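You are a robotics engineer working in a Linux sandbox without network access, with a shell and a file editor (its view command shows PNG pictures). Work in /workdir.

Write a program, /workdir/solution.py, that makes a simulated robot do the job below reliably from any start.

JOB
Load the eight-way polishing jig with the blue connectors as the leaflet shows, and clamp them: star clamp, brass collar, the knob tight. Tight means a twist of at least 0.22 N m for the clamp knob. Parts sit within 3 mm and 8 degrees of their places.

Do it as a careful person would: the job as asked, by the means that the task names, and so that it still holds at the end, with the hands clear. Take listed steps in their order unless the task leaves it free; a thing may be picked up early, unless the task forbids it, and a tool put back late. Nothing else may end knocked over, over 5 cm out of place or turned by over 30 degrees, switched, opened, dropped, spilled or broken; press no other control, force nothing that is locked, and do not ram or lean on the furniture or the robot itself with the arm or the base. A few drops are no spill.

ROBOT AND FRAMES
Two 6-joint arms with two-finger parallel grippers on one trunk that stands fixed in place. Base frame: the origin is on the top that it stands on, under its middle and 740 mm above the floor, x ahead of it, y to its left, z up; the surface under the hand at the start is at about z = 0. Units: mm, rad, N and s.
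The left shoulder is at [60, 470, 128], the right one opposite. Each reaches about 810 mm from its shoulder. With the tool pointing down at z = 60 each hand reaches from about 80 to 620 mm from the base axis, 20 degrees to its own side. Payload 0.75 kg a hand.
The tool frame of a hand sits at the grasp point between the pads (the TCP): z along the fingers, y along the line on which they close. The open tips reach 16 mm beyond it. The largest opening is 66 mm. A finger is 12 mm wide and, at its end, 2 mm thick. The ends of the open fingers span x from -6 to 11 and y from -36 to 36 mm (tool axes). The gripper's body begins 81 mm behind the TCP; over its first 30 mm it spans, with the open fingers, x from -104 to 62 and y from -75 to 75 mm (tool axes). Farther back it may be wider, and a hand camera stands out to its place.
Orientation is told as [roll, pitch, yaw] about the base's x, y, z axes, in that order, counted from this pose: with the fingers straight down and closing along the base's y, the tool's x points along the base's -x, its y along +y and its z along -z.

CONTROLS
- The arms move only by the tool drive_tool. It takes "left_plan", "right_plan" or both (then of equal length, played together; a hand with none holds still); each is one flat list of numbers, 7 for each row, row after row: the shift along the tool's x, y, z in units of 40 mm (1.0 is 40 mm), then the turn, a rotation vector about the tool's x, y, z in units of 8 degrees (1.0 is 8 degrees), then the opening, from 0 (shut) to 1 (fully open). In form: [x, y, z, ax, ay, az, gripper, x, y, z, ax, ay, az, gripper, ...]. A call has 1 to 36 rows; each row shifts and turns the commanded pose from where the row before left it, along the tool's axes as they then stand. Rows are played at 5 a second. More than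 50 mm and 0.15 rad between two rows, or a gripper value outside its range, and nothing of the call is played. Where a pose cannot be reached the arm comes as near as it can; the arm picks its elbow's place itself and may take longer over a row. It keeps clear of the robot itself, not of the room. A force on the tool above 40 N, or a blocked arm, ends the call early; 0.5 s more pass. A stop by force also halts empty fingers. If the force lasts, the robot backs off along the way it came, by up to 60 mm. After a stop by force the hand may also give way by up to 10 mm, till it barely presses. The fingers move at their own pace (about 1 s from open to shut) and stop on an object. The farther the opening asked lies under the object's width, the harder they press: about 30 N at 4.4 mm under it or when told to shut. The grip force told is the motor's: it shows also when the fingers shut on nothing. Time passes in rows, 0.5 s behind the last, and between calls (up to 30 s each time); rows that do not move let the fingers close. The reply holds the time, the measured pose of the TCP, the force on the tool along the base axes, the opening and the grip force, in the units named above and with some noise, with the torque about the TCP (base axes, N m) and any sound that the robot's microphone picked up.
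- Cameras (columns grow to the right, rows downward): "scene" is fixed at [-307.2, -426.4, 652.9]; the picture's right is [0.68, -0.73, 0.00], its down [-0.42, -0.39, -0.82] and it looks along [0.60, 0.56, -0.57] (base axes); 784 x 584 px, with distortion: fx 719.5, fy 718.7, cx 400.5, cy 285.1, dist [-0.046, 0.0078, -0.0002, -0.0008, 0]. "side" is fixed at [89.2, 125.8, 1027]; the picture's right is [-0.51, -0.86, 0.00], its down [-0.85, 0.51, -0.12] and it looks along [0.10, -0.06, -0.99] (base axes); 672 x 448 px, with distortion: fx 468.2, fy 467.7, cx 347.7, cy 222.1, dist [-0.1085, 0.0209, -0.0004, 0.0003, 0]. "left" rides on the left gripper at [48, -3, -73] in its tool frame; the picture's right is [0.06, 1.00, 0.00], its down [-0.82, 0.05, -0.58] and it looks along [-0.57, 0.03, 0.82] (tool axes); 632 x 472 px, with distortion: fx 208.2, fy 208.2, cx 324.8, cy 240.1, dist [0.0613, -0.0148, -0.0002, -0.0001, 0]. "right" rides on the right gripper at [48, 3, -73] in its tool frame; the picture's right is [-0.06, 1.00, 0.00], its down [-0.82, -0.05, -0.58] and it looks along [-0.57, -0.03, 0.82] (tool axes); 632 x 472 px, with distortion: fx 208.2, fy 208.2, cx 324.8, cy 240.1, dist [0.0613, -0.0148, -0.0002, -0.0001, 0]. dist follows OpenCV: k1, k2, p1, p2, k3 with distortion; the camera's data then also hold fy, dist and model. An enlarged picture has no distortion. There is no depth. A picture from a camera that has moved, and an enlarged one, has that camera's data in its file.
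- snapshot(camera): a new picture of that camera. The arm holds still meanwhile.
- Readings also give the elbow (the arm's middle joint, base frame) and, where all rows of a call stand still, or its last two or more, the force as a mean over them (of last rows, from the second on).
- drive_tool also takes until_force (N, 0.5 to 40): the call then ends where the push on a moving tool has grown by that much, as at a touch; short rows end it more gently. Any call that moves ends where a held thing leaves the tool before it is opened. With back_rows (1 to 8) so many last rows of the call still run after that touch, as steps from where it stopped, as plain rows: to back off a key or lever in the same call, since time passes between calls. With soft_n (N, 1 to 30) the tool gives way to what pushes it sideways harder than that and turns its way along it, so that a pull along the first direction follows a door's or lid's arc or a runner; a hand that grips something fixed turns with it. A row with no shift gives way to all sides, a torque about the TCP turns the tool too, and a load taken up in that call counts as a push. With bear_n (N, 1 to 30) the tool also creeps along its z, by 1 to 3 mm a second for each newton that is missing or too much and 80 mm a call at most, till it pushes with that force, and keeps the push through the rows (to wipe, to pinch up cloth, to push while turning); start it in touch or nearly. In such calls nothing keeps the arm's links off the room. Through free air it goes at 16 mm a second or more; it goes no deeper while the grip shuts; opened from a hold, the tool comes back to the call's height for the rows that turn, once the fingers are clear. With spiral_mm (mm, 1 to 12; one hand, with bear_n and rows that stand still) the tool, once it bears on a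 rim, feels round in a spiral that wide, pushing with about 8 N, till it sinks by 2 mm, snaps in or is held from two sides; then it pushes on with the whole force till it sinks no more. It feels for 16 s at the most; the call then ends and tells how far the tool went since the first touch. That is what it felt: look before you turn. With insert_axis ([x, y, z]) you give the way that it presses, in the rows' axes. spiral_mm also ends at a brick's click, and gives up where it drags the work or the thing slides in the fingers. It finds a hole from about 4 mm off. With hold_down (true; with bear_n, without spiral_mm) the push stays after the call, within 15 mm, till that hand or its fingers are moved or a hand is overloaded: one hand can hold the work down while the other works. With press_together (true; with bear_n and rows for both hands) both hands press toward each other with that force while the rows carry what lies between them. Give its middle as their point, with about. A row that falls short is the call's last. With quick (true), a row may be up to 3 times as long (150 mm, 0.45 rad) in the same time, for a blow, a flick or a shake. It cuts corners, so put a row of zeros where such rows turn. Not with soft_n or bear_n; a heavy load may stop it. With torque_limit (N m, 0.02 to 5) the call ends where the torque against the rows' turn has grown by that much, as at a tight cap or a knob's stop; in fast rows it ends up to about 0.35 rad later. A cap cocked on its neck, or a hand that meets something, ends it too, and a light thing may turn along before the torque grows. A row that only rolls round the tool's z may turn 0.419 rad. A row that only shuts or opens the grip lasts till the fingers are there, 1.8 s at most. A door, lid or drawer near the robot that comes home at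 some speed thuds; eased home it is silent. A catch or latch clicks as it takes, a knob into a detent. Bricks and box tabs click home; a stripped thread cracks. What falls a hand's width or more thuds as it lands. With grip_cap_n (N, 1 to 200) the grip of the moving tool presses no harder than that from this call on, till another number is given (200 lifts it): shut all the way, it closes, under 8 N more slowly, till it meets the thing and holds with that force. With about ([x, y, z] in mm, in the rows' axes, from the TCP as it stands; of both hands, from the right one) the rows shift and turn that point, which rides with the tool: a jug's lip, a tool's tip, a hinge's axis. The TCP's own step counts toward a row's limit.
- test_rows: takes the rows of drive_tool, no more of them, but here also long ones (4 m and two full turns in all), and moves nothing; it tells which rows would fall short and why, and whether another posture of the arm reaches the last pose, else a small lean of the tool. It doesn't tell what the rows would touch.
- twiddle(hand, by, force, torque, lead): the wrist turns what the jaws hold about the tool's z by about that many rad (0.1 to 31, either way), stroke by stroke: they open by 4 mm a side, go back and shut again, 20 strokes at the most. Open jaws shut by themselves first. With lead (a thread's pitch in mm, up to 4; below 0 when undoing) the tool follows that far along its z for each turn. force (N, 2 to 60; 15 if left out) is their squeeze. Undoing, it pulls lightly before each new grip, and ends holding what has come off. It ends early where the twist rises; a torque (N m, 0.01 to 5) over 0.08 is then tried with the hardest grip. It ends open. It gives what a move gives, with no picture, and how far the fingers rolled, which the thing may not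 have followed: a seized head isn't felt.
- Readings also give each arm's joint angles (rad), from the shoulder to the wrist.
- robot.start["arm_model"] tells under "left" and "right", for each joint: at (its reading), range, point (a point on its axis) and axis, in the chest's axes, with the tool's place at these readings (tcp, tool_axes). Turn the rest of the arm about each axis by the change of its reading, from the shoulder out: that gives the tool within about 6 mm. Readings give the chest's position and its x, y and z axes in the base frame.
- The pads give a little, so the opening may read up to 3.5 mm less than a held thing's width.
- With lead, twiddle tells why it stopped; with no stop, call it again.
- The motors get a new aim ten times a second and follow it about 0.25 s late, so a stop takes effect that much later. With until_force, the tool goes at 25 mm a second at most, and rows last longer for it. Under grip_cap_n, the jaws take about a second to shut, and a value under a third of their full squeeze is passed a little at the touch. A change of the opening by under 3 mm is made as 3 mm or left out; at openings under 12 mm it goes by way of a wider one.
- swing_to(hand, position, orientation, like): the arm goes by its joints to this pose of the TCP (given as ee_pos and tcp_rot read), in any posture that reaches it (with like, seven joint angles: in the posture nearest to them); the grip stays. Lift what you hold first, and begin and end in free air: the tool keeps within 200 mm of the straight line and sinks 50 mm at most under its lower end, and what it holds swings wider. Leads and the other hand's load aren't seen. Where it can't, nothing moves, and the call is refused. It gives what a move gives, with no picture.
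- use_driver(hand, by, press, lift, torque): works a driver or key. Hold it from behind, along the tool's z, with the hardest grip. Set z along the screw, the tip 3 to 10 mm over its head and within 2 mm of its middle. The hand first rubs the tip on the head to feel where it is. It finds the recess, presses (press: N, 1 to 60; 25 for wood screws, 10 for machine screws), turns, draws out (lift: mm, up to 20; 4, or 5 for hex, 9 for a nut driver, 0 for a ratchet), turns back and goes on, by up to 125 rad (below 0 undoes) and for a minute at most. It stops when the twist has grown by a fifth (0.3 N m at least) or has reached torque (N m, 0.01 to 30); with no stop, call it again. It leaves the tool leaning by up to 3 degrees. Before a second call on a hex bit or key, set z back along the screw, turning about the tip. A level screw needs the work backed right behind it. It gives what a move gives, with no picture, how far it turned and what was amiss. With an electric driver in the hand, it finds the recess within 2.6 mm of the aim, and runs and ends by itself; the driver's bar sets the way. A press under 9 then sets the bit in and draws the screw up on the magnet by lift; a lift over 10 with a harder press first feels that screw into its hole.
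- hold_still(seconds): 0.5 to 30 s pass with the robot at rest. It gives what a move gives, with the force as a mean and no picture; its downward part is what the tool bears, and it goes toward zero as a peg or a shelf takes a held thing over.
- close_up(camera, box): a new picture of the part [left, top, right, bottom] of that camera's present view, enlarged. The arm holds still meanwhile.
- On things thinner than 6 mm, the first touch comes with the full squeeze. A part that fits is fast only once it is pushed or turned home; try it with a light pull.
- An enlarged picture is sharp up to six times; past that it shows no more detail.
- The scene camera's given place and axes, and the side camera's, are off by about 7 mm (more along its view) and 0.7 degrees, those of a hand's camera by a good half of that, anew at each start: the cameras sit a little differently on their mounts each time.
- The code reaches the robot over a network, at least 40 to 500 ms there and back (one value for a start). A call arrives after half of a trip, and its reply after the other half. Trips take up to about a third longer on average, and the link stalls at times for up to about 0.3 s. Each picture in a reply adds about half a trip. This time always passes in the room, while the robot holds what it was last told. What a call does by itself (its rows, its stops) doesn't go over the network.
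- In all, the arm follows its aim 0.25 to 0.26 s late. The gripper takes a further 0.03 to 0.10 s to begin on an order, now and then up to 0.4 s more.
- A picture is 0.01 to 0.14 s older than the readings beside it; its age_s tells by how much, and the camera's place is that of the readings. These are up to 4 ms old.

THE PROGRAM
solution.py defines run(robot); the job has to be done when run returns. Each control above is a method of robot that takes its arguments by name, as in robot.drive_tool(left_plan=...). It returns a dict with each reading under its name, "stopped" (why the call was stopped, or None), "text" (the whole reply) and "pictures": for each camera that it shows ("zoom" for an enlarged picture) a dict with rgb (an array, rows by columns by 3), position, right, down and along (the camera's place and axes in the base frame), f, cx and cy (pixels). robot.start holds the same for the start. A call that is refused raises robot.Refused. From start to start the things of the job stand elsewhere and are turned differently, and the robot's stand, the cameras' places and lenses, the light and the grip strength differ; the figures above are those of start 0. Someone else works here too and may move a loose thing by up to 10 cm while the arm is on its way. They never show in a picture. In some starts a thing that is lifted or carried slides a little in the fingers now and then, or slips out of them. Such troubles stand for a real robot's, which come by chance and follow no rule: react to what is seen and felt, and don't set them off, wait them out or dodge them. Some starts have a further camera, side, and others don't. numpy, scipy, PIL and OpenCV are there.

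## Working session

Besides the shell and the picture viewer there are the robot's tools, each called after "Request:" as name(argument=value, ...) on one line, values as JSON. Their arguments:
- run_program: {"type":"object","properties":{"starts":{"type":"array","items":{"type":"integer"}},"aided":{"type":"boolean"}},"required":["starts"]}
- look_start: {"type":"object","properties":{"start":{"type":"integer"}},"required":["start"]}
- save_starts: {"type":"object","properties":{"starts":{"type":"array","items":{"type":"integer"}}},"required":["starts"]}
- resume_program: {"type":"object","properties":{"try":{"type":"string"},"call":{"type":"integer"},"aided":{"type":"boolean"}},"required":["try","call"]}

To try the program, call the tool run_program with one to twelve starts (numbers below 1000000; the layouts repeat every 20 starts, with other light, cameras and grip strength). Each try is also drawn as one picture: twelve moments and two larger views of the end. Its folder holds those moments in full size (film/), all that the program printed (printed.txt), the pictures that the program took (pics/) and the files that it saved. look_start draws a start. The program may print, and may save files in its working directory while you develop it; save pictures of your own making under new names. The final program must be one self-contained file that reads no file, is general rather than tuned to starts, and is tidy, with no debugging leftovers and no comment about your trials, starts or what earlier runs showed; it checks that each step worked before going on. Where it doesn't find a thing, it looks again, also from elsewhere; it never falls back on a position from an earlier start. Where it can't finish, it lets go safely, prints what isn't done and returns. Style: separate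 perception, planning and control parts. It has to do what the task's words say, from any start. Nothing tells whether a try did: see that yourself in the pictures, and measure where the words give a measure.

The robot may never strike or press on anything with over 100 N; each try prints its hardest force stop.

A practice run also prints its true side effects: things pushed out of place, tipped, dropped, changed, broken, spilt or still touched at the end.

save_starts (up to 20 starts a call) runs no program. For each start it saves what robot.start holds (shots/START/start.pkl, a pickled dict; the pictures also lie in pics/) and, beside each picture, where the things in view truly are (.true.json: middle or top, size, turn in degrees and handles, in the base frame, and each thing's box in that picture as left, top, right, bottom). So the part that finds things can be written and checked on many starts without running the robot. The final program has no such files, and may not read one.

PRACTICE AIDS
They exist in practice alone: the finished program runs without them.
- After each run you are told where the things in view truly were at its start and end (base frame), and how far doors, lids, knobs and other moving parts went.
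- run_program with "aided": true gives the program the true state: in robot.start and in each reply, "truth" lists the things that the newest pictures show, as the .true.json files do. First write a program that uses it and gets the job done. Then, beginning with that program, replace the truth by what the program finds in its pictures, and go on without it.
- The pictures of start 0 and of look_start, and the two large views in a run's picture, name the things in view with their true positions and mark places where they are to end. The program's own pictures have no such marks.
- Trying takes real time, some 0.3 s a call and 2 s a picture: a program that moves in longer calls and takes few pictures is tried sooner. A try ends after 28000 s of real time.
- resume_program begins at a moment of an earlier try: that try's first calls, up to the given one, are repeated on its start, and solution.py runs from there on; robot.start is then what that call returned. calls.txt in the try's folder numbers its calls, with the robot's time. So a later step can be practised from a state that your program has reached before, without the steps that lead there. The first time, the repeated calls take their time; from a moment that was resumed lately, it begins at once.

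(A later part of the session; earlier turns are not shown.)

View /workdir/pics/a.png

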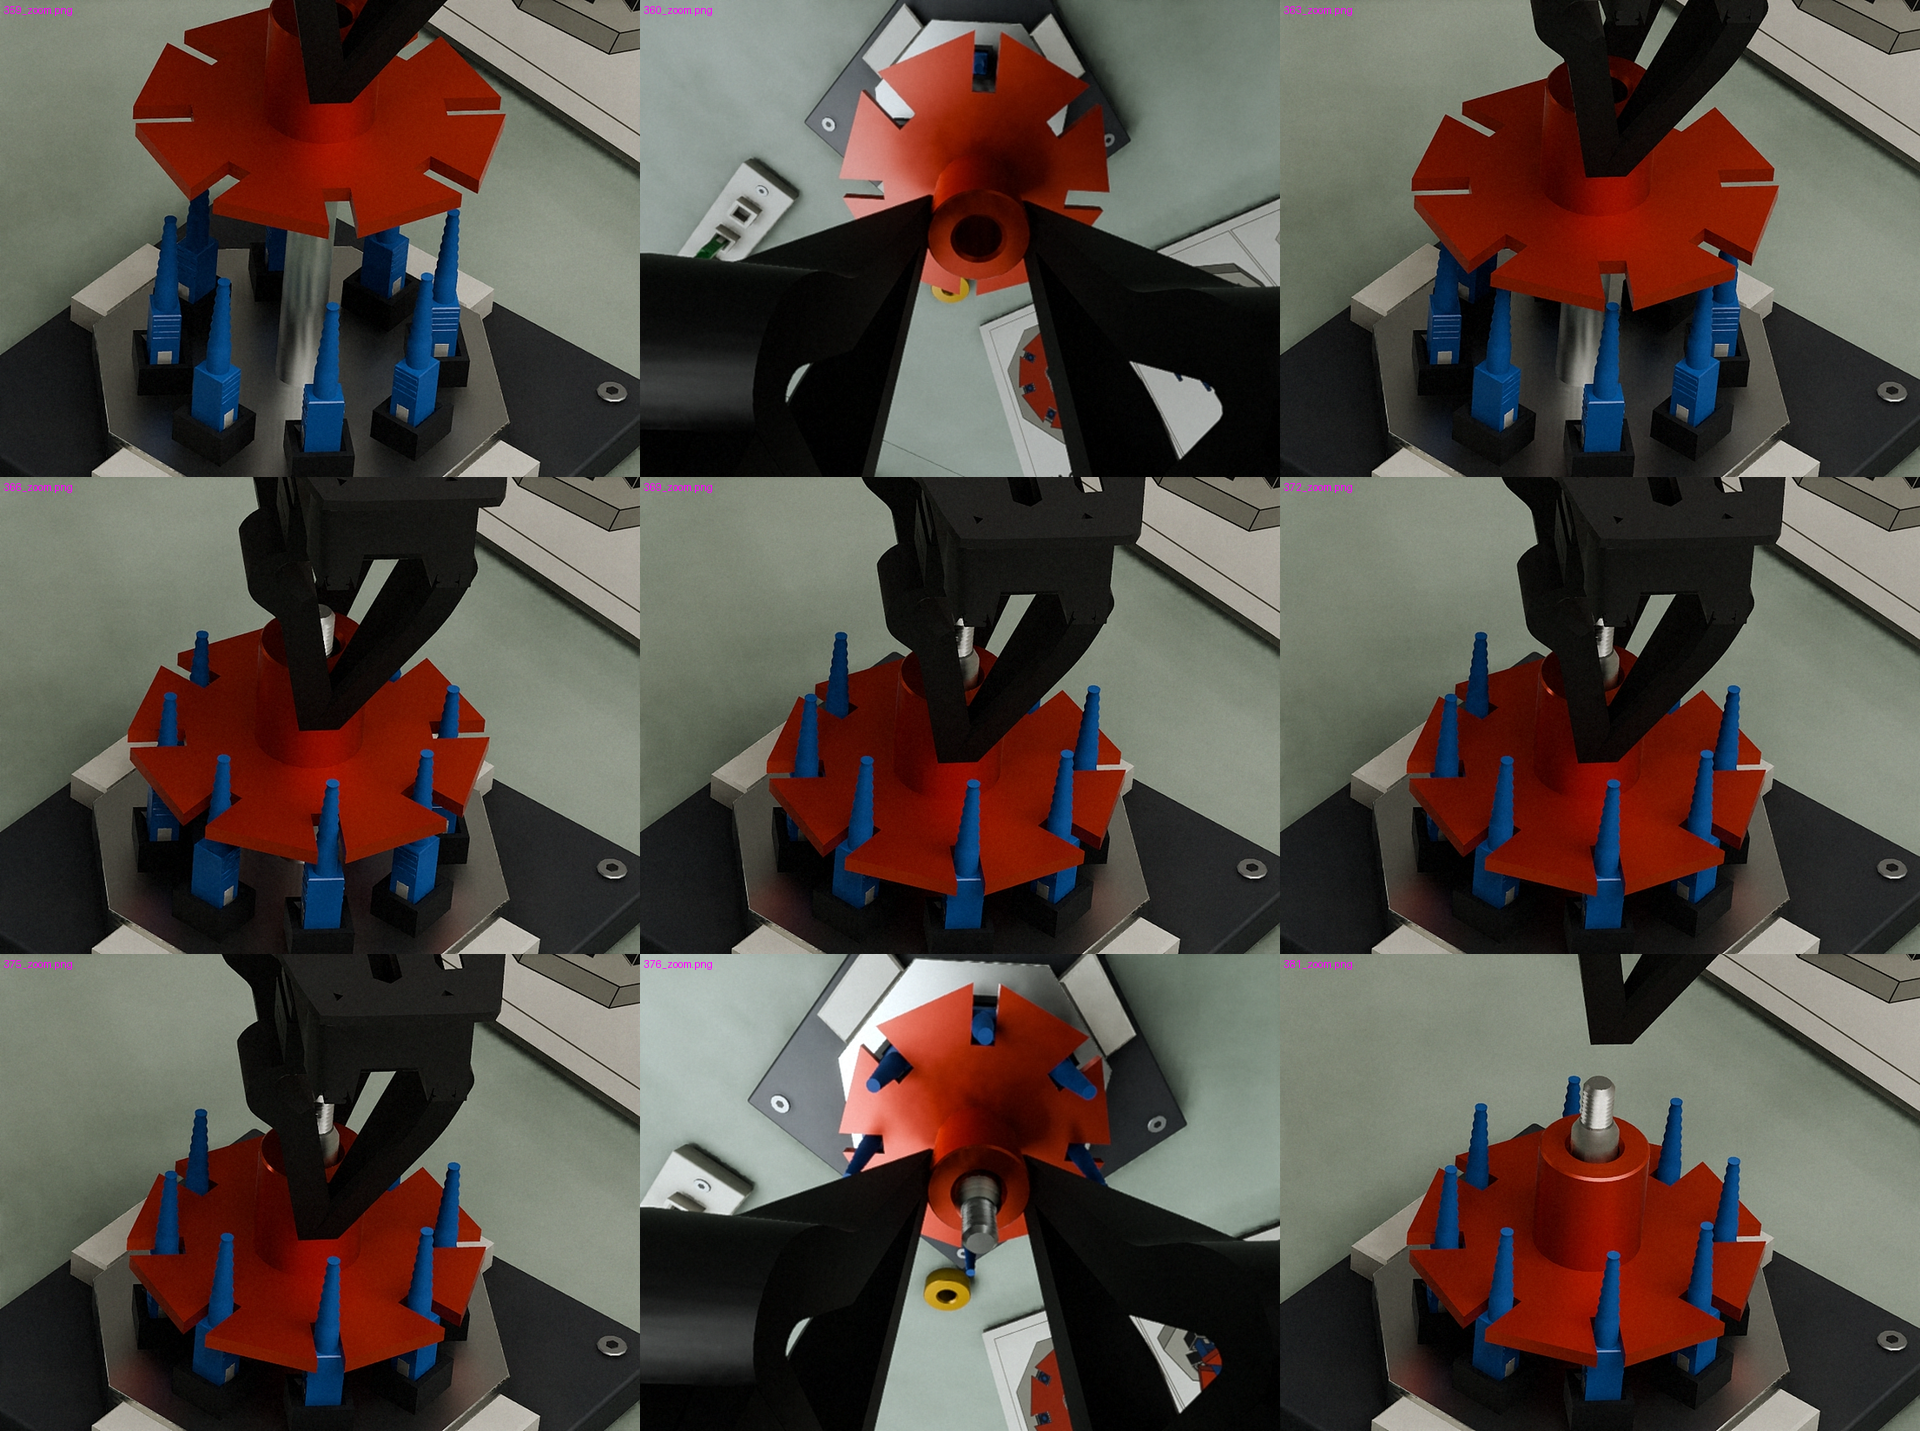

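```bash
cd /workdir && ls -la . src && cat mkx.sh && cat src/10_geometry.py src/20_parts.py
```

```text
.:
total 296
drwxr-xr-x  7 agent agent  4096 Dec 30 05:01 .
drwxr-xr-x 22 root  root   4096 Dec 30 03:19 ..
-rw-r--r--  1 agent agent 50764 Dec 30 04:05 D.pkl
-rw-r--r--  1 agent agent  1793 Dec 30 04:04 F.pkl
-rw-r--r--  1 agent agent  3697 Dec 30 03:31 T.pkl
-rw-r--r--  1 agent agent  3172 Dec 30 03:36 T2.pkl
-rw-r--r--  1 agent agent   954 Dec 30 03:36 an1.py
-rw-r--r--  1 agent agent  1305 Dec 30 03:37 an2.py
-rw-r--r--  1 agent agent   824 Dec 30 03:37 an3.py
-rw-r--r--  1 agent agent   569 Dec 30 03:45 an4.py
-rw-r--r--  1 agent agent  1030 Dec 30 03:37 dev.py
-rw-r--r--  1 agent agent   887 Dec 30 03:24 explib.py
-rw-r--r--  1 agent agent  1566 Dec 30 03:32 explib2.py
-rw-r--r--  1 agent agent  1262 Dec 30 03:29 m2.py
-rw-r--r--  1 agent agent  1360 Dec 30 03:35 m3.py
-rw-r--r--  1 agent agent  2480 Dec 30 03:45 m4.py
-rw-r--r--  1 agent agent  1135 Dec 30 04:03 m5.py
-rw-r--r--  1 agent agent  2000 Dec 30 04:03 m6.py
-rw-r--r--  1 agent agent   622 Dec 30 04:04 m7.py
-rw-r--r--  1 agent agent  6744 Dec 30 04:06 measure.py
-rw-r--r--  1 agent agent   427 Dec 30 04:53 mkx.sh
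-rw-r--r--  1 agent agent   569 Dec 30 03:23 mont.py
drwxr-xr-x  2 agent agent  4096 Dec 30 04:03 pics
-rw-r--r--  1 agent agent   898 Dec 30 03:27 rect.py
drwxr-xr-x 24 agent agent  4096 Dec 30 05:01 runs
drwxr-xr-x 22 agent agent  4096 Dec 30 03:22 shots
-rw-r--r--  1 agent agent 70190 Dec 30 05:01 solution.py
drwxr-xr-x  2 agent agent  4096 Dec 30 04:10 src
drwxr-xr-x  3 agent agent  4096 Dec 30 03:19 start0
-rw-r--r--  1 agent agent 11913 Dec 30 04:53 state.pkl
-rw-r--r--  1 agent agent   363 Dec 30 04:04 t1.py
-rw-r--r--  1 agent agent  1280 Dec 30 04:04 t2.py
-rw-r--r--  1 agent agent  2306 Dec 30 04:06 t3.py
-rw-r--r--  1 agent agent  1070 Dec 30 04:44 t4.py
-rw-r--r--  1 agent agent  1047 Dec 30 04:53 t5.py
-rw-r--r--  1 agent agent  1001 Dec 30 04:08 x1.py
-rw-r--r--  1 agent agent   849 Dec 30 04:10 x2.py
-rw-r--r--  1 agent agent  1491 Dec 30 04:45 x3.py
-rw-r--r--  1 agent agent  2528 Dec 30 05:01 x4.py
-rw-r--r--  1 agent agent  6927 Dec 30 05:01 xlib.py

src:
total 44
drwxr-xr-x 2 agent agent 4096 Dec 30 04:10 .
drwxr-xr-x 7 agent agent 4096 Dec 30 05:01 ..
-rw-r--r-- 1 agent agent 4879 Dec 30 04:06 10_geometry.py
-rw-r--r-- 1 agent agent 4380 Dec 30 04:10 20_parts.py
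-rw-r--r-- 1 agent agent 2970 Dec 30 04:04 30_view.py
-rw-r--r-- 1 agent agent 7964 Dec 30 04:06 32_fit.py
-rw-r--r-- 1 agent agent 1852 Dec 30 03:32 50_kin.py
-rw-r--r-- 1 agent agent 3063 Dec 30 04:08 52_calib.py
cd /workdir; cat src/10*.py src/20*.py src/30*.py src/32*.py src/50*.py src/52*.py xlib.py > solution.py
python3 - >> solution.py <<'F'
import pickle,numpy as np
s=pickle.load(open('state.pkl','rb'));print('STATE=',[np.array(x).tolist() for x in s])
am=pickle.load(open('shots/0/start.pkl','rb'))['arm_model'];print('ARM=',{h:{k:np.array(v).tolist() for k,v in am[h].items()} for h in('left','right')})
F
cat $@ >> solution.py
import numpy as np
import cv2
from scipy.spatial import ConvexHull
from scipy.spatial.transform import Rotation
from scipy.linalg import block_diag

# ======================================================================================
# Geometry: poses are 4 x 4 matrices, lengths mm, angles rad
# ======================================================================================

DEG = np.pi / 180
DOWN = np.diag([-1.0, 1.0, -1.0])


def pose(position=(0, 0, 0), rotation=None):
    T = np.eye(4)
    T[:3, 3] = position
    if rotation is not None:
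        T[:3, :3] = rotation
    return T


def turn(vector):
    return cv2.Rodrigues(np.asarray(vector, float))[0]


def turn_of(rotation):
    return Rotation.from_matrix(rotation).as_rotvec()


def about_z(angle):
    return turn([0, 0, angle])


def flat_pose(x, y, z=0.0, yaw=0.0):
    return pose([x, y, z], about_z(yaw))


def nudge(six):
    return pose(six[:3], turn(six[3:]))


def six_of(T):
    return np.r_[T[:3, 3], turn_of(T[:3, :3])]


def inverse(T):
    return pose(-T[:3, :3].T @ T[:3, 3], T[:3, :3].T)


def apply(T, points):
    return np.asarray(points, float) @ T[:3, :3].T + T[:3, 3]


def yaw_of(T):
    return np.arctan2(T[1, 0], T[0, 0])


def wrap(angle, period=2 * np.pi):
    return (angle + period / 2) % period - period / 2


def norm(vector):
    return float(np.linalg.norm(vector))


def doubt_of(shift, angle, frame=np.eye(4)):
    """The covariance of a pose that may be shifted and turned by so much about the given frame (in its own axes)."""
    R, p = frame[:3, :3], frame[:3, 3]
    carry = np.block([[R, np.cross(p, R.T).T], [np.zeros((3, 3)), R]])
    return carry @ np.diag(np.r_[np.ones(3) * shift, np.ones(3) * angle] ** 2) @ carry.T


class Solid:
    """A convex piece of a model. `tone` names the picture channel in which it stands out from its background;
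    pieces with the same `body` show no edge against each other."""

    def __init__(self, corners, tone=None, weight=1.0, body=None):
        self.tone, self.weight, self.body = tone, weight, body
        corners = np.asarray(corners, float)
        hull = ConvexHull(corners)
        self.corners = corners[hull.vertices]
        self.middle = self.corners.mean(0)
        self.radius = np.linalg.norm(self.corners - self.middle, axis=1).max()
        planes = hull.equations
        self.planes = planes[np.unique(np.round(planes, 4) + 0.0, axis=0, return_index=True)[1]]
        ends, sides = [], []
        for face, others in enumerate(hull.neighbors):
            for k, other in enumerate(others):
                if other > face and planes[face, :3] @ planes[other, :3] < 1 - 1e-7:
                    ends.append(corners[np.delete(hull.simplices[face], k)])
                    sides.append(planes[[face, other]])
        self.ends, self.sides = np.array(ends), np.array(sides)

    def outline(self, eye):
        facing = self.sides @ np.r_[eye, 1.0] > 0
        return self.ends[facing[:, 0] != facing[:, 1]]

    def hides(self, eye, points, margin=0.0):
        """For each point, whether the body, grown by the margin, lies between it and the eye."""
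        rays = points - eye
        length = np.linalg.norm(rays, axis=1)
        offset = self.middle - eye
        near = offset @ offset - (rays @ offset / length) ** 2 < (self.radius + 2 * abs(margin) + 1) ** 2
        hidden = np.zeros(len(points), bool)
        if near.any():
            height = self.planes @ np.r_[eye, 1.0] - margin
            rate = rays[near] @ self.planes[:, :3].T
            rate[np.abs(rate) < 1e-9] = 1e-9
            crossing = -height / rate
            enter = np.where(rate < 0, crossing, 0).max(1)
            leave = np.where(rate > 0, crossing, 1).min(1)
            hidden[near] = enter < np.minimum(leave, 1 - 0.3 / length[near])
        return hidden


def rectangle(width, depth):
    return np.array([[1, 1], [-1, 1], [-1, -1], [1, -1]]) * [width / 2, depth / 2]


def polygon(radius, count=24, start=0.0):
    angles = start + np.arange(count) * 2 * np.pi / count
    return radius * np.c_[np.cos(angles), np.sin(angles)]


def stack(*layers):
    """The corners of a body given by (cross-section, height) layers."""
    return np.vstack([np.c_[section, np.full(len(section), z)] for section, z in layers])


def box(width, depth, bottom, top, bevel=0.0):
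    full, inset = rectangle(width, depth), rectangle(width - 2 * bevel, depth - 2 * bevel)
    if not bevel:
        return stack((full, bottom), (full, top))
    return stack((inset, bottom), (full, bottom + bevel), (full, top - bevel), (inset, top))


def drum(radius, bottom, top, bevel=0.0, count=24):
    full, inset = polygon(radius, count), polygon(radius - bevel, count)
    if not bevel:
        return stack((full, bottom), (full, top))
    return stack((inset, bottom), (full, bottom + bevel), (full, top - bevel), (inset, top))


# ======================================================================================
# The shapes of the things and of the fingers, each in its own frame (origin under its middle)
# ======================================================================================

SOCKET_RING = 36.0
SOCKET_FLOOR, SOCKET_TOP = 21.8, 30.5
POST_SHOULDER, POST_TOP = 86.0, 100.0
RACK_FLOOR, RACK_SLOT_TOP, RACK_PITCH = 10.0, 17.0, 32.0
BODY_HEIGHT, CONNECTOR_HEIGHT = 22.3, 52.0
STAR_PLATE, STAR_HEIGHT, COLLAR_HEIGHT, KNOB_HEIGHT = 3.8, 34.0, 12.0, 20.0
FINGER_TIP = 16.0


def slab(width, depth, bottom, top, bevel):
    full = rectangle(width, depth)
    return stack((full, bottom), (full, top - bevel), (rectangle(width - 2 * bevel, depth - 2 * bevel), top))


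def socket_pose(index):
    """Where a connector's foot sits in the jig; its x points outward."""
    return flat_pose(0, 0, SOCKET_FLOOR, index * 45 * DEG) @ flat_pose(SOCKET_RING, 0)


def slot_pose(index):
    return flat_pose(0, RACK_PITCH * (index - 2), RACK_FLOOR)


def connector_shape(T=np.eye(4), tone="blue", weight=1.0):
    boot = stack((polygon(3.35, 12), BODY_HEIGHT), (polygon(1.22, 12), CONNECTOR_HEIGHT))
    return [Solid(apply(T, box(7.1, 8.9, 0, BODY_HEIGHT)), tone, weight, "connector"),
            Solid(apply(T, boot), tone, weight / 2, "connector")]


def jig_shape():
    rim = polygon(51.8 / np.cos(22.5 * DEG), 8, 22.5 * DEG)
    solids = [Solid(slab(139.7, 139.7, 0.25, 12, 1.25), "dark"),
              Solid(stack((rim, SOCKET_FLOOR - 0.3), (rim, SOCKET_FLOOR)), "light", 0.7),
              Solid(stack((rim * 0.995, 12), (rim * 0.995, SOCKET_FLOOR - 0.3))),
              Solid(drum(6, SOCKET_FLOOR, POST_SHOULDER, count=12)),
              Solid(drum(4, POST_SHOULDER, POST_TOP, count=12))]
    for k in range(4):
        side = flat_pose(0, 0, 0, k * 90 * DEG)
        solids.append(Solid(apply(side @ flat_pose(59.1, 0), slab(11.95, 32.1, 11.7, 20.1, 0.6)), "light"))
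        solids.append(Solid(apply(side @ flat_pose(59.05, 59.05), drum(3.85, 12, 12.5, count=12)), "light"))
    for k in range(8):
        solids.append(Solid(apply(socket_pose(k), box(14.0, 15.65, 0, SOCKET_TOP - SOCKET_FLOOR)), "dark"))
    return solids


def rack_shape():
    solids = [Solid(slab(34.4, 188.6, 0, RACK_FLOOR, 0.5), "light")]
    for end in (-1, 1):
        solids.append(Solid(apply(flat_pose(0, 85.65 * end), drum(3.85, RACK_FLOOR, RACK_FLOOR + 0.5, count=12)), "dark"))
    for k in range(5):
        solids.append(Solid(apply(slot_pose(k), box(14.0, 16.0, 0, RACK_SLOT_TOP - RACK_FLOOR))))
    return solids


def star_shape():
    def slot_corner(index, radius, side):
        return about_z(index * 45 * DEG)[:2, :2] @ [radius, 3.5 * side]

    sections = [np.array([slot_corner(k, 31.6, side) for k in range(8) for side in (-1, 1)])]
    sections += [np.array([slot_corner(k + step, radius, side) for radius in (31.6, 46.0)
                           for step, side in ((0, 1), (1, -1))]) for k in range(8)]
    pieces = [stack((section, 0), (section, STAR_PLATE)) for section in sections]
    return [Solid(piece, "red", body="star") for piece in pieces + [drum(13.5, STAR_PLATE, STAR_HEIGHT, 0.5)]]


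def knob_shape():
    lobes = [apply(flat_pose(0, 0, 0, k * 60 * DEG) @ flat_pose(11.95, 0), drum(6.55, 5, KNOB_HEIGHT, 0.6, 12))
             for k in range(6)]
    return [Solid(piece, "dark", body="knob") for piece in lobes + [drum(16.1, 5, KNOB_HEIGHT, 0.6), drum(9, 0, 5)]]


def finger_shape(opening):
    """Both fingers in the tool's frame. Only their straight ends have an outline."""
    def section(z, side):
        share = (FINGER_TIP - z) / 40
        xs, ys = (-1.5 - 14.5 * share, 8.5 + 7.84 * share), (4.06 * share, 1.66 + 18.1 * share)
        return np.array([[x, side * (opening / 2 + y)] for x in xs for y in ys]), z

    solids = []
    for side in (-1, 1):
        knee = np.array([[x, side * (opening / 2 + y)] for x in (-24, 22) for y in (3, 32)])
        solids.append(Solid(stack(section(FINGER_TIP, side), section(-9, side)), "dark", body="finger"))
        solids.append(Solid(stack(section(-9, side), section(-24, side), (knee, -42), (knee, -80)), body="finger"))
    return solids


JIG, RACK, CONNECTOR, STAR, KNOB = jig_shape(), rack_shape(), connector_shape(), star_shape(), knob_shape()
COLLAR = [Solid(drum(15.0, 0, COLLAR_HEIGHT, 0.6, 32), "brass")]
```

```bash
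cd /workdir && cat src/30_view.py src/32_fit.py src/50_kin.py src/52_calib.py
```

```text
# ======================================================================================
# Perception: pictures, and fitting the outline of a model to them
# ======================================================================================

class View:
    """One picture with its lens. `told` is the camera's pose as the robot gives it."""

    def __init__(self, picture):
        self.rgb = np.asarray(picture["rgb"], np.float32)
        self.height, self.width = self.rgb.shape[:2]
        self.focal = np.array([picture["f"], picture.get("fy") or picture["f"]], float)
        self.centre = np.array([picture["cx"], picture["cy"]], float)
        dist = picture.get("dist")
        self.dist = np.zeros(5) if dist is None else np.asarray(dist, float)
        axes = np.column_stack([picture["right"], picture["down"], picture["along"]])
        self.told = pose(picture["position"], Rotation.from_matrix(axes).as_matrix())
        self.channels = {}

    def project(self, points):
        """Pixels of points given in the camera's axes."""
        depth = np.maximum(points[:, 2], 1e-3)
        x, y = np.clip(points[:, 0] / depth, -9, 9), np.clip(points[:, 1] / depth, -9, 9)
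        k1, k2, p1, p2, k3 = self.dist
        r2 = np.minimum(x * x + y * y, 4.0)
        gain = 1 + r2 * (k1 + r2 * (k2 + r2 * k3))
        u = x * gain + 2 * p1 * x * y + p2 * (r2 + 2 * x * x)
        v = y * gain + p1 * (r2 + 2 * y * y) + 2 * p2 * x * y
        return np.c_[u, v] * self.focal + self.centre

    def rays(self, pixels):
        """Directions, in the camera's axes and of depth 1, through these pixels."""
        pixels = np.asarray(pixels, float).reshape(-1, 2)
        rays = np.c_[(pixels - self.centre) / self.focal, np.ones(len(pixels))]
        for _ in range(8):
            rays[:, :2] += (pixels - self.project(rays)) / self.focal
        return rays

    def inside(self, pixels, border=2.0):
        return ((pixels[:, 0] > border) & (pixels[:, 0] < self.width - 1 - border)
                & (pixels[:, 1] > border) & (pixels[:, 1] < self.height - 1 - border))

    def channel(self, tone):
        """A picture in which things of this tone are bright."""
        if tone not in self.channels:
            r, g, b = cv2.split(cv2.GaussianBlur(self.rgb, (0, 0), 0.6))
            grey = (r + g + b) / 3
            self.channels[tone] = {
                "light": lambda: grey,
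                "dark": lambda: -grey,
                "blue": lambda: 160 * (b - r) / (grey + 50),
                "red": lambda: 160 * (r - g) / (grey + 50),
                "brass": lambda: 160 * (r - b) / (grey + 50),
            }[tone]()
        return self.channels[tone]


def sample(image, pixels):
    pixels = np.asarray(pixels, np.float32)
    rows = pixels.reshape(len(pixels), -1, 2)
    values = cv2.remap(image, rows[..., 0], rows[..., 1], cv2.INTER_LINEAR, borderMode=cv2.BORDER_REPLICATE)
    return values.reshape(pixels.shape[:-1] + image.shape[2:])


class Outline:
    """Points along the visible outline of a model, as a camera would see it at the pose T (model to camera).

    `screens` lists other (solids, pose, margin) that may hide it."""

    def __init__(self, view, solids, T, screens=(), spacing=4.0):
        eye = inverse(T)[:3, 3]
        ends = [solid.outline(eye) if solid.tone else np.zeros((0, 2, 3)) for solid in solids]
        owner = np.repeat(np.arange(len(solids)), [len(e) for e in ends])
        ends = np.concatenate(ends)
        depth = np.maximum(apply(T, ends.mean(1))[:, 2], 20)
        along = ends[:, 1] - ends[:, 0]
        sight = ends.mean(1) - eye
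        seen_length = np.linalg.norm(np.cross(along, sight), axis=1) / np.linalg.norm(sight, axis=1)
        counts = np.minimum(seen_length * view.focal[0] / depth / spacing + 0.7, 150).astype(int)
        edge = np.repeat(np.arange(len(ends)), counts)
        share = (np.arange(len(edge)) - np.repeat(np.cumsum(counts) - counts, counts) + 0.5) / counts[edge]
        points = ends[edge, 0] + along[edge] * share[:, None]
        in_camera = apply(T, points)
        keep = (in_camera[:, 2] > 15) & view.inside(view.project(in_camera), 5)
        points, edge = points[keep], edge[keep]
        owner = owner[edge]
        outward = np.cross(along[edge], points - eye)
        outward *= np.sign(((points - np.array([solid.middle for solid in solids])[owner]) * outward).sum(1))[:, None]
        outward /= np.linalg.norm(outward, axis=1, keepdims=True) + 1e-12
        beside = eye + 3 * (points - eye + outward * (2 * depth[edge] / view.focal[0])[:, None])
        bodies = np.array([str(solid.body) for solid in solids])[owner]
        keep = np.ones(len(points), bool)
        for k, solid in enumerate(solids):
            keep &= ~(solid.hides(eye, points, -0.05) & (owner != k))
            if solid.body:
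                keep &= ~(solid.hides(eye, beside) & (owner != k) & (bodies == solid.body))
        for others, other_pose, margin in screens:
            into = inverse(other_pose) @ T
            for solid in others:
                keep &= ~solid.hides(apply(into, eye), apply(into, points), margin)
        self.view, self.points, self.owner = view, points[keep], owner[keep]
        self.tones = np.array([str(solid.tone) for solid in solids])[self.owner]
        self.weights = np.array([solid.weight for solid in solids])[self.owner]
        self.pixels = view.project(apply(T, self.points))
        tangent = view.project(apply(T, self.points + 0.01 * along[edge[keep]])) - self.pixels
        normal = np.c_[-tangent[:, 1], tangent[:, 0]] / (np.linalg.norm(tangent, axis=1, keepdims=True) + 1e-12)
        away = view.project(apply(T, self.points + 0.1 * outward[keep])) - self.pixels
        self.normals = normal * np.sign((away * normal).sum(1))[:, None]

    def find_edges(self, T, reach):
        """The nearest clear edge across each point, within reach (pixels): its pixels and its strength (0 to 1)."""
        pixels = self.view.project(apply(T, self.points))
        found, strength = pixels.copy(), np.zeros(len(pixels))
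        steps = np.arange(-np.ceil(reach) - 1.5, np.ceil(reach) + 1.6, 0.5)
        offsets = steps[2:-2]
        for tone in set(self.tones):
            chosen = self.tones == tone
            normals = self.normals[chosen]
            lines = pixels[chosen, None] + steps[None, :, None] * normals[:, None]
            tangent = normals[:, None, ::-1] * [-1, 1]
            profile = sum(sample(self.view.channel(tone), lines + k * tangent) for k in (-1.3, 0, 1.3)) / 3
            fall = (profile[:, :-4] - profile[:, 4:]) / 2
            inner = fall[:, 1:-1]
            peaks = np.where((inner >= fall[:, :-2]) & (inner >= fall[:, 2:]) & (inner > 0), inner, 0)
            best = np.argmax(np.sqrt(peaks) * np.exp(-0.7 * (offsets[1:-1] / reach) ** 2), 1)
            row = np.arange(len(best))
            a, b, c = fall[row, best], fall[row, best + 1], fall[row, best + 2]
            shift = np.clip(0.5 * (a - c) / np.minimum(a - 2 * b + c, -1e-6), -1, 1)
            found[chosen] += (offsets[best + 1] + 0.5 * shift)[:, None] * normals
            strength[chosen] = np.clip((peaks[row, best] - 2.0) / 5.0, 0, 1)
        return found, strength

    def best_shift(self, reach):
        """The shift of the whole outline in the picture (pixels) at which it meets most edges."""
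        step = max(1.0, reach / 22)
        grid = np.arange(-reach, reach + 0.1, step)
        shifts = np.stack(np.meshgrid(grid, grid), -1).reshape(-1, 2)
        score = np.zeros(len(shifts))
        thinned = np.arange(len(self.points)) % (1 + len(self.points) // 300) == 0
        for tone in set(self.tones[thinned]):
            chosen = thinned & (self.tones == tone)
            image = cv2.GaussianBlur(self.view.channel(tone), (0, 0), 1.2 * step)
            slope = np.dstack([cv2.Sobel(image, cv2.CV_32F, 1, 0), cv2.Sobel(image, cv2.CV_32F, 0, 1)]) * step / 8
            fall = -(sample(slope, self.pixels[chosen, None] + shifts[None]) * self.normals[chosen, None]).sum(-1)
            score += np.clip(fall, -1.5, 5).sum(0)
        return shifts[np.argmax(score)]


class Fit:
    """A model's pose in the camera; `support` is the share of its outline that lies on edges, `count` the number
    of such points."""

    def __init__(self, T, support=0.0, count=0, covariance=None):
        self.T, self.support, self.count, self.covariance = T, support, count, covariance


def fit_outline(views, solids, guess, doubt, reaches, screens=(), start=None):
    """Moves the model from the guess until its outline lies on the edges of the views (all from one place).

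    doubt is the guess's covariance in the model's frame; reaches are the search widths (rad), round by round."""
    scale = np.linalg.cholesky(doubt)
    x = np.zeros(6) if start is None else np.linalg.solve(scale, six_of(inverse(guess) @ start))

    def placed(x):
        return guess @ nudge(scale @ x)

    for reach in reaches:
        outlines = [Outline(view, solids, placed(x), screens) for view in views]
        outlines = [outline for outline in outlines if len(outline.points)]
        if sum(len(outline.points) for outline in outlines) < 12:
            return Fit(guess)
        widths = [max(reach * outline.view.focal[0], 2.0) for outline in outlines]
        edges = [outline.find_edges(placed(x), width) for outline, width in zip(outlines, widths)]
        strength = np.concatenate([edge[1] for edge in edges])
        weight = strength * np.concatenate([outline.weights for outline in outlines])
        noise = np.concatenate([np.full(len(o.points), max(w / 5, 0.3 + o.view.focal[0] / 3000))
                                for o, w in zip(outlines, widths)])

        def misses(x):
            T = placed(x)
            return np.concatenate([((o.view.project(apply(T, o.points)) - edge[0]) * o.normals).sum(1)
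                                   for o, edge in zip(outlines, edges)]) / noise

        miss = misses(x)
        J = np.column_stack([(misses(x + 1e-3 * unit) - miss) / 1e-3 for unit in np.eye(6)])
        for _ in range(8):
            trust = 0.3 * weight / (1 + miss ** 2 / 2) ** 2
            H = (J.T * trust) @ J + np.eye(6)
            x = x - np.linalg.solve(H, (J.T * trust) @ miss + x)
            miss = misses(x)
    on_edge = (np.abs(miss) < 2) & (strength > 0.2)
    return Fit(placed(x), on_edge.mean(), int(on_edge.sum()), scale @ np.linalg.inv(H) @ scale.T)


def swing_onto(view, solids, guess, reach, screens=()):
    """The guess, swung about the camera by up to reach (rad) to where its outline meets most edges."""
    outline = Outline(view, solids, guess, screens)
    if len(outline.points) < 8:
        return guess
    middle = outline.pixels.mean(0)
    before, after = view.rays([middle, middle + outline.best_shift(reach * view.focal[0])])
    return pose(rotation=turn(np.cross(before, after) / norm(before) / norm(after))) @ guess


class Kinematics:
    """One arm's joints (the six that turn) and the pose of its tool in the base frame."""

    def __init__(self, model, chest):
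        self.used = [i for i, axis in enumerate(model["axis"]) if norm(axis) > 0.5]
        self.at = np.array(model["at"])[self.used]
        self.limits = np.array(model["range"])[self.used]
        self.points = apply(chest, np.array(model["point"])[self.used])
        axes = np.array(model["axis"])[self.used] @ chest[:3, :3].T
        self.axes = axes / np.linalg.norm(axes, axis=1, keepdims=True)
        tool = Rotation.from_matrix(np.array(model["tool_axes"]).T).as_matrix()
        self.tool = chest @ pose(model["tcp"], tool)

    def chain(self, q):
        """The tool's pose, and each joint's point and axis."""
        T, points, axes = np.eye(4), [], []
        for point, axis, angle in zip(self.points, self.axes, q - self.at):
            points.append(apply(T, point))
            axes.append(T[:3, :3] @ axis)
            R = turn(axis * angle)
            T = T @ pose(point - R @ point, R)
        return T @ self.tool, np.array(points), np.array(axes)

    def forward(self, q):
        return self.chain(q)[0]

    def jacobian(self, q):
        T, points, axes = self.chain(q)
        return np.c_[np.cross(axes, T[:3, 3] - points), axes].T

    def solve(self, target, q):
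        q = np.array(q, float)
        weights = np.array([1, 1, 1, 200, 200, 200.0])
        for _ in range(60):
            T = self.forward(q)
            miss = np.r_[target[:3, 3] - T[:3, 3], turn_of(target[:3, :3] @ T[:3, :3].T)] * weights
            if norm(miss) < 1e-3:
                return q
            J = self.jacobian(q) * weights[:, None]
            step = np.linalg.solve(J.T @ J + np.eye(6), J.T @ miss)
            q += step * min(1, 0.3 / np.abs(step).max())
        return None


class Calibration:
    """A Kalman filter for how far the arms truly stand from their readings, and for the places of the fixed things.

    An arm's error is an offset of each joint, a sag of shoulder and elbow with their reach, and an offset of the tool."""

    ARM_DOUBT = np.array([0.008, 0.012, 0.012, 0.03, 0.03, 0.05, 0.006, 0.006, 1, 1, 1, 0.006, 0.006, 0.006])

    def __init__(self, arms):
        self.arms = arms
        self.state, self.covariance, self.part = np.zeros(0), np.zeros((0, 0)), {}
        for hand in arms:
            self.add(hand, np.zeros(len(self.ARM_DOUBT)), self.ARM_DOUBT)

    def add(self, name, values, doubts):
        self.part[name] = slice(len(self.state), len(self.state) + len(values))
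        self.state = np.r_[self.state, values]
        self.covariance = block_diag(self.covariance, np.diag(np.square(doubts)))

    def add_thing(self, name, place):
        self.add(name, [place[0, 3], place[1, 3], yaw_of(place)], [30, 30, 0.15])

    def place(self, name, state=None):
        x, y, yaw = (self.state if state is None else state)[self.part[name]]
        return flat_pose(x, y, 0, yaw)

    def tool(self, hand, q, state=None):
        """The tool's true pose at these joint readings."""
        error = (self.state if state is None else state)[self.part[hand]]
        joints = self.arms[hand].chain(q)[1]
        sag = error[6:8] * np.linalg.norm(joints[4, :2] - joints[1:3, :2], axis=1) / 400
        return self.arms[hand].forward(q + error[:6] + np.r_[0, sag, 0, 0, 0]) @ nudge(error[8:])

    def joints(self, hand, target, q):
        """The joint readings, near q, at which the tool truly stands at the target; None if there are none."""
        for _ in range(3):
            q = self.arms[hand].solve(target @ inverse(self.tool(hand, q)) @ self.arms[hand].forward(q), q)
            if q is None:
                break
        return q

    def expect(self, hand, q, name):
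        """A fixed thing's pose in the tool's frame, its covariance and its derivative by the state."""
        def seen(state):
            return inverse(self.tool(hand, q, state)) @ self.place(name, state)

        T = seen(self.state)
        J = np.zeros((6, len(self.state)))
        for i in np.r_[self.part[hand], self.part[name]]:
            J[:, i] = six_of(inverse(T) @ seen(self.state + 1e-5 * np.eye(len(self.state))[i])) / 1e-5
        return T, J @ self.covariance @ J.T + doubt_of(0.5, 0.003, inverse(T)), J

    def correct(self, hand, q, name, measured, doubt):
        """Takes in a sighting: the thing's pose in the tool's frame. Returns how unexpected it was (sigmas)."""
        T, expected_doubt, J = self.expect(hand, q, name)
        miss, weight = six_of(inverse(T) @ measured), np.linalg.inv(expected_doubt + doubt)
        gain = self.covariance @ J.T @ weight
        self.state = self.state + gain @ miss
        self.covariance = self.covariance - gain @ J @ self.covariance
        self.covariance = (self.covariance + self.covariance.T) / 2
        return np.sqrt(miss @ weight @ miss / 6)
```

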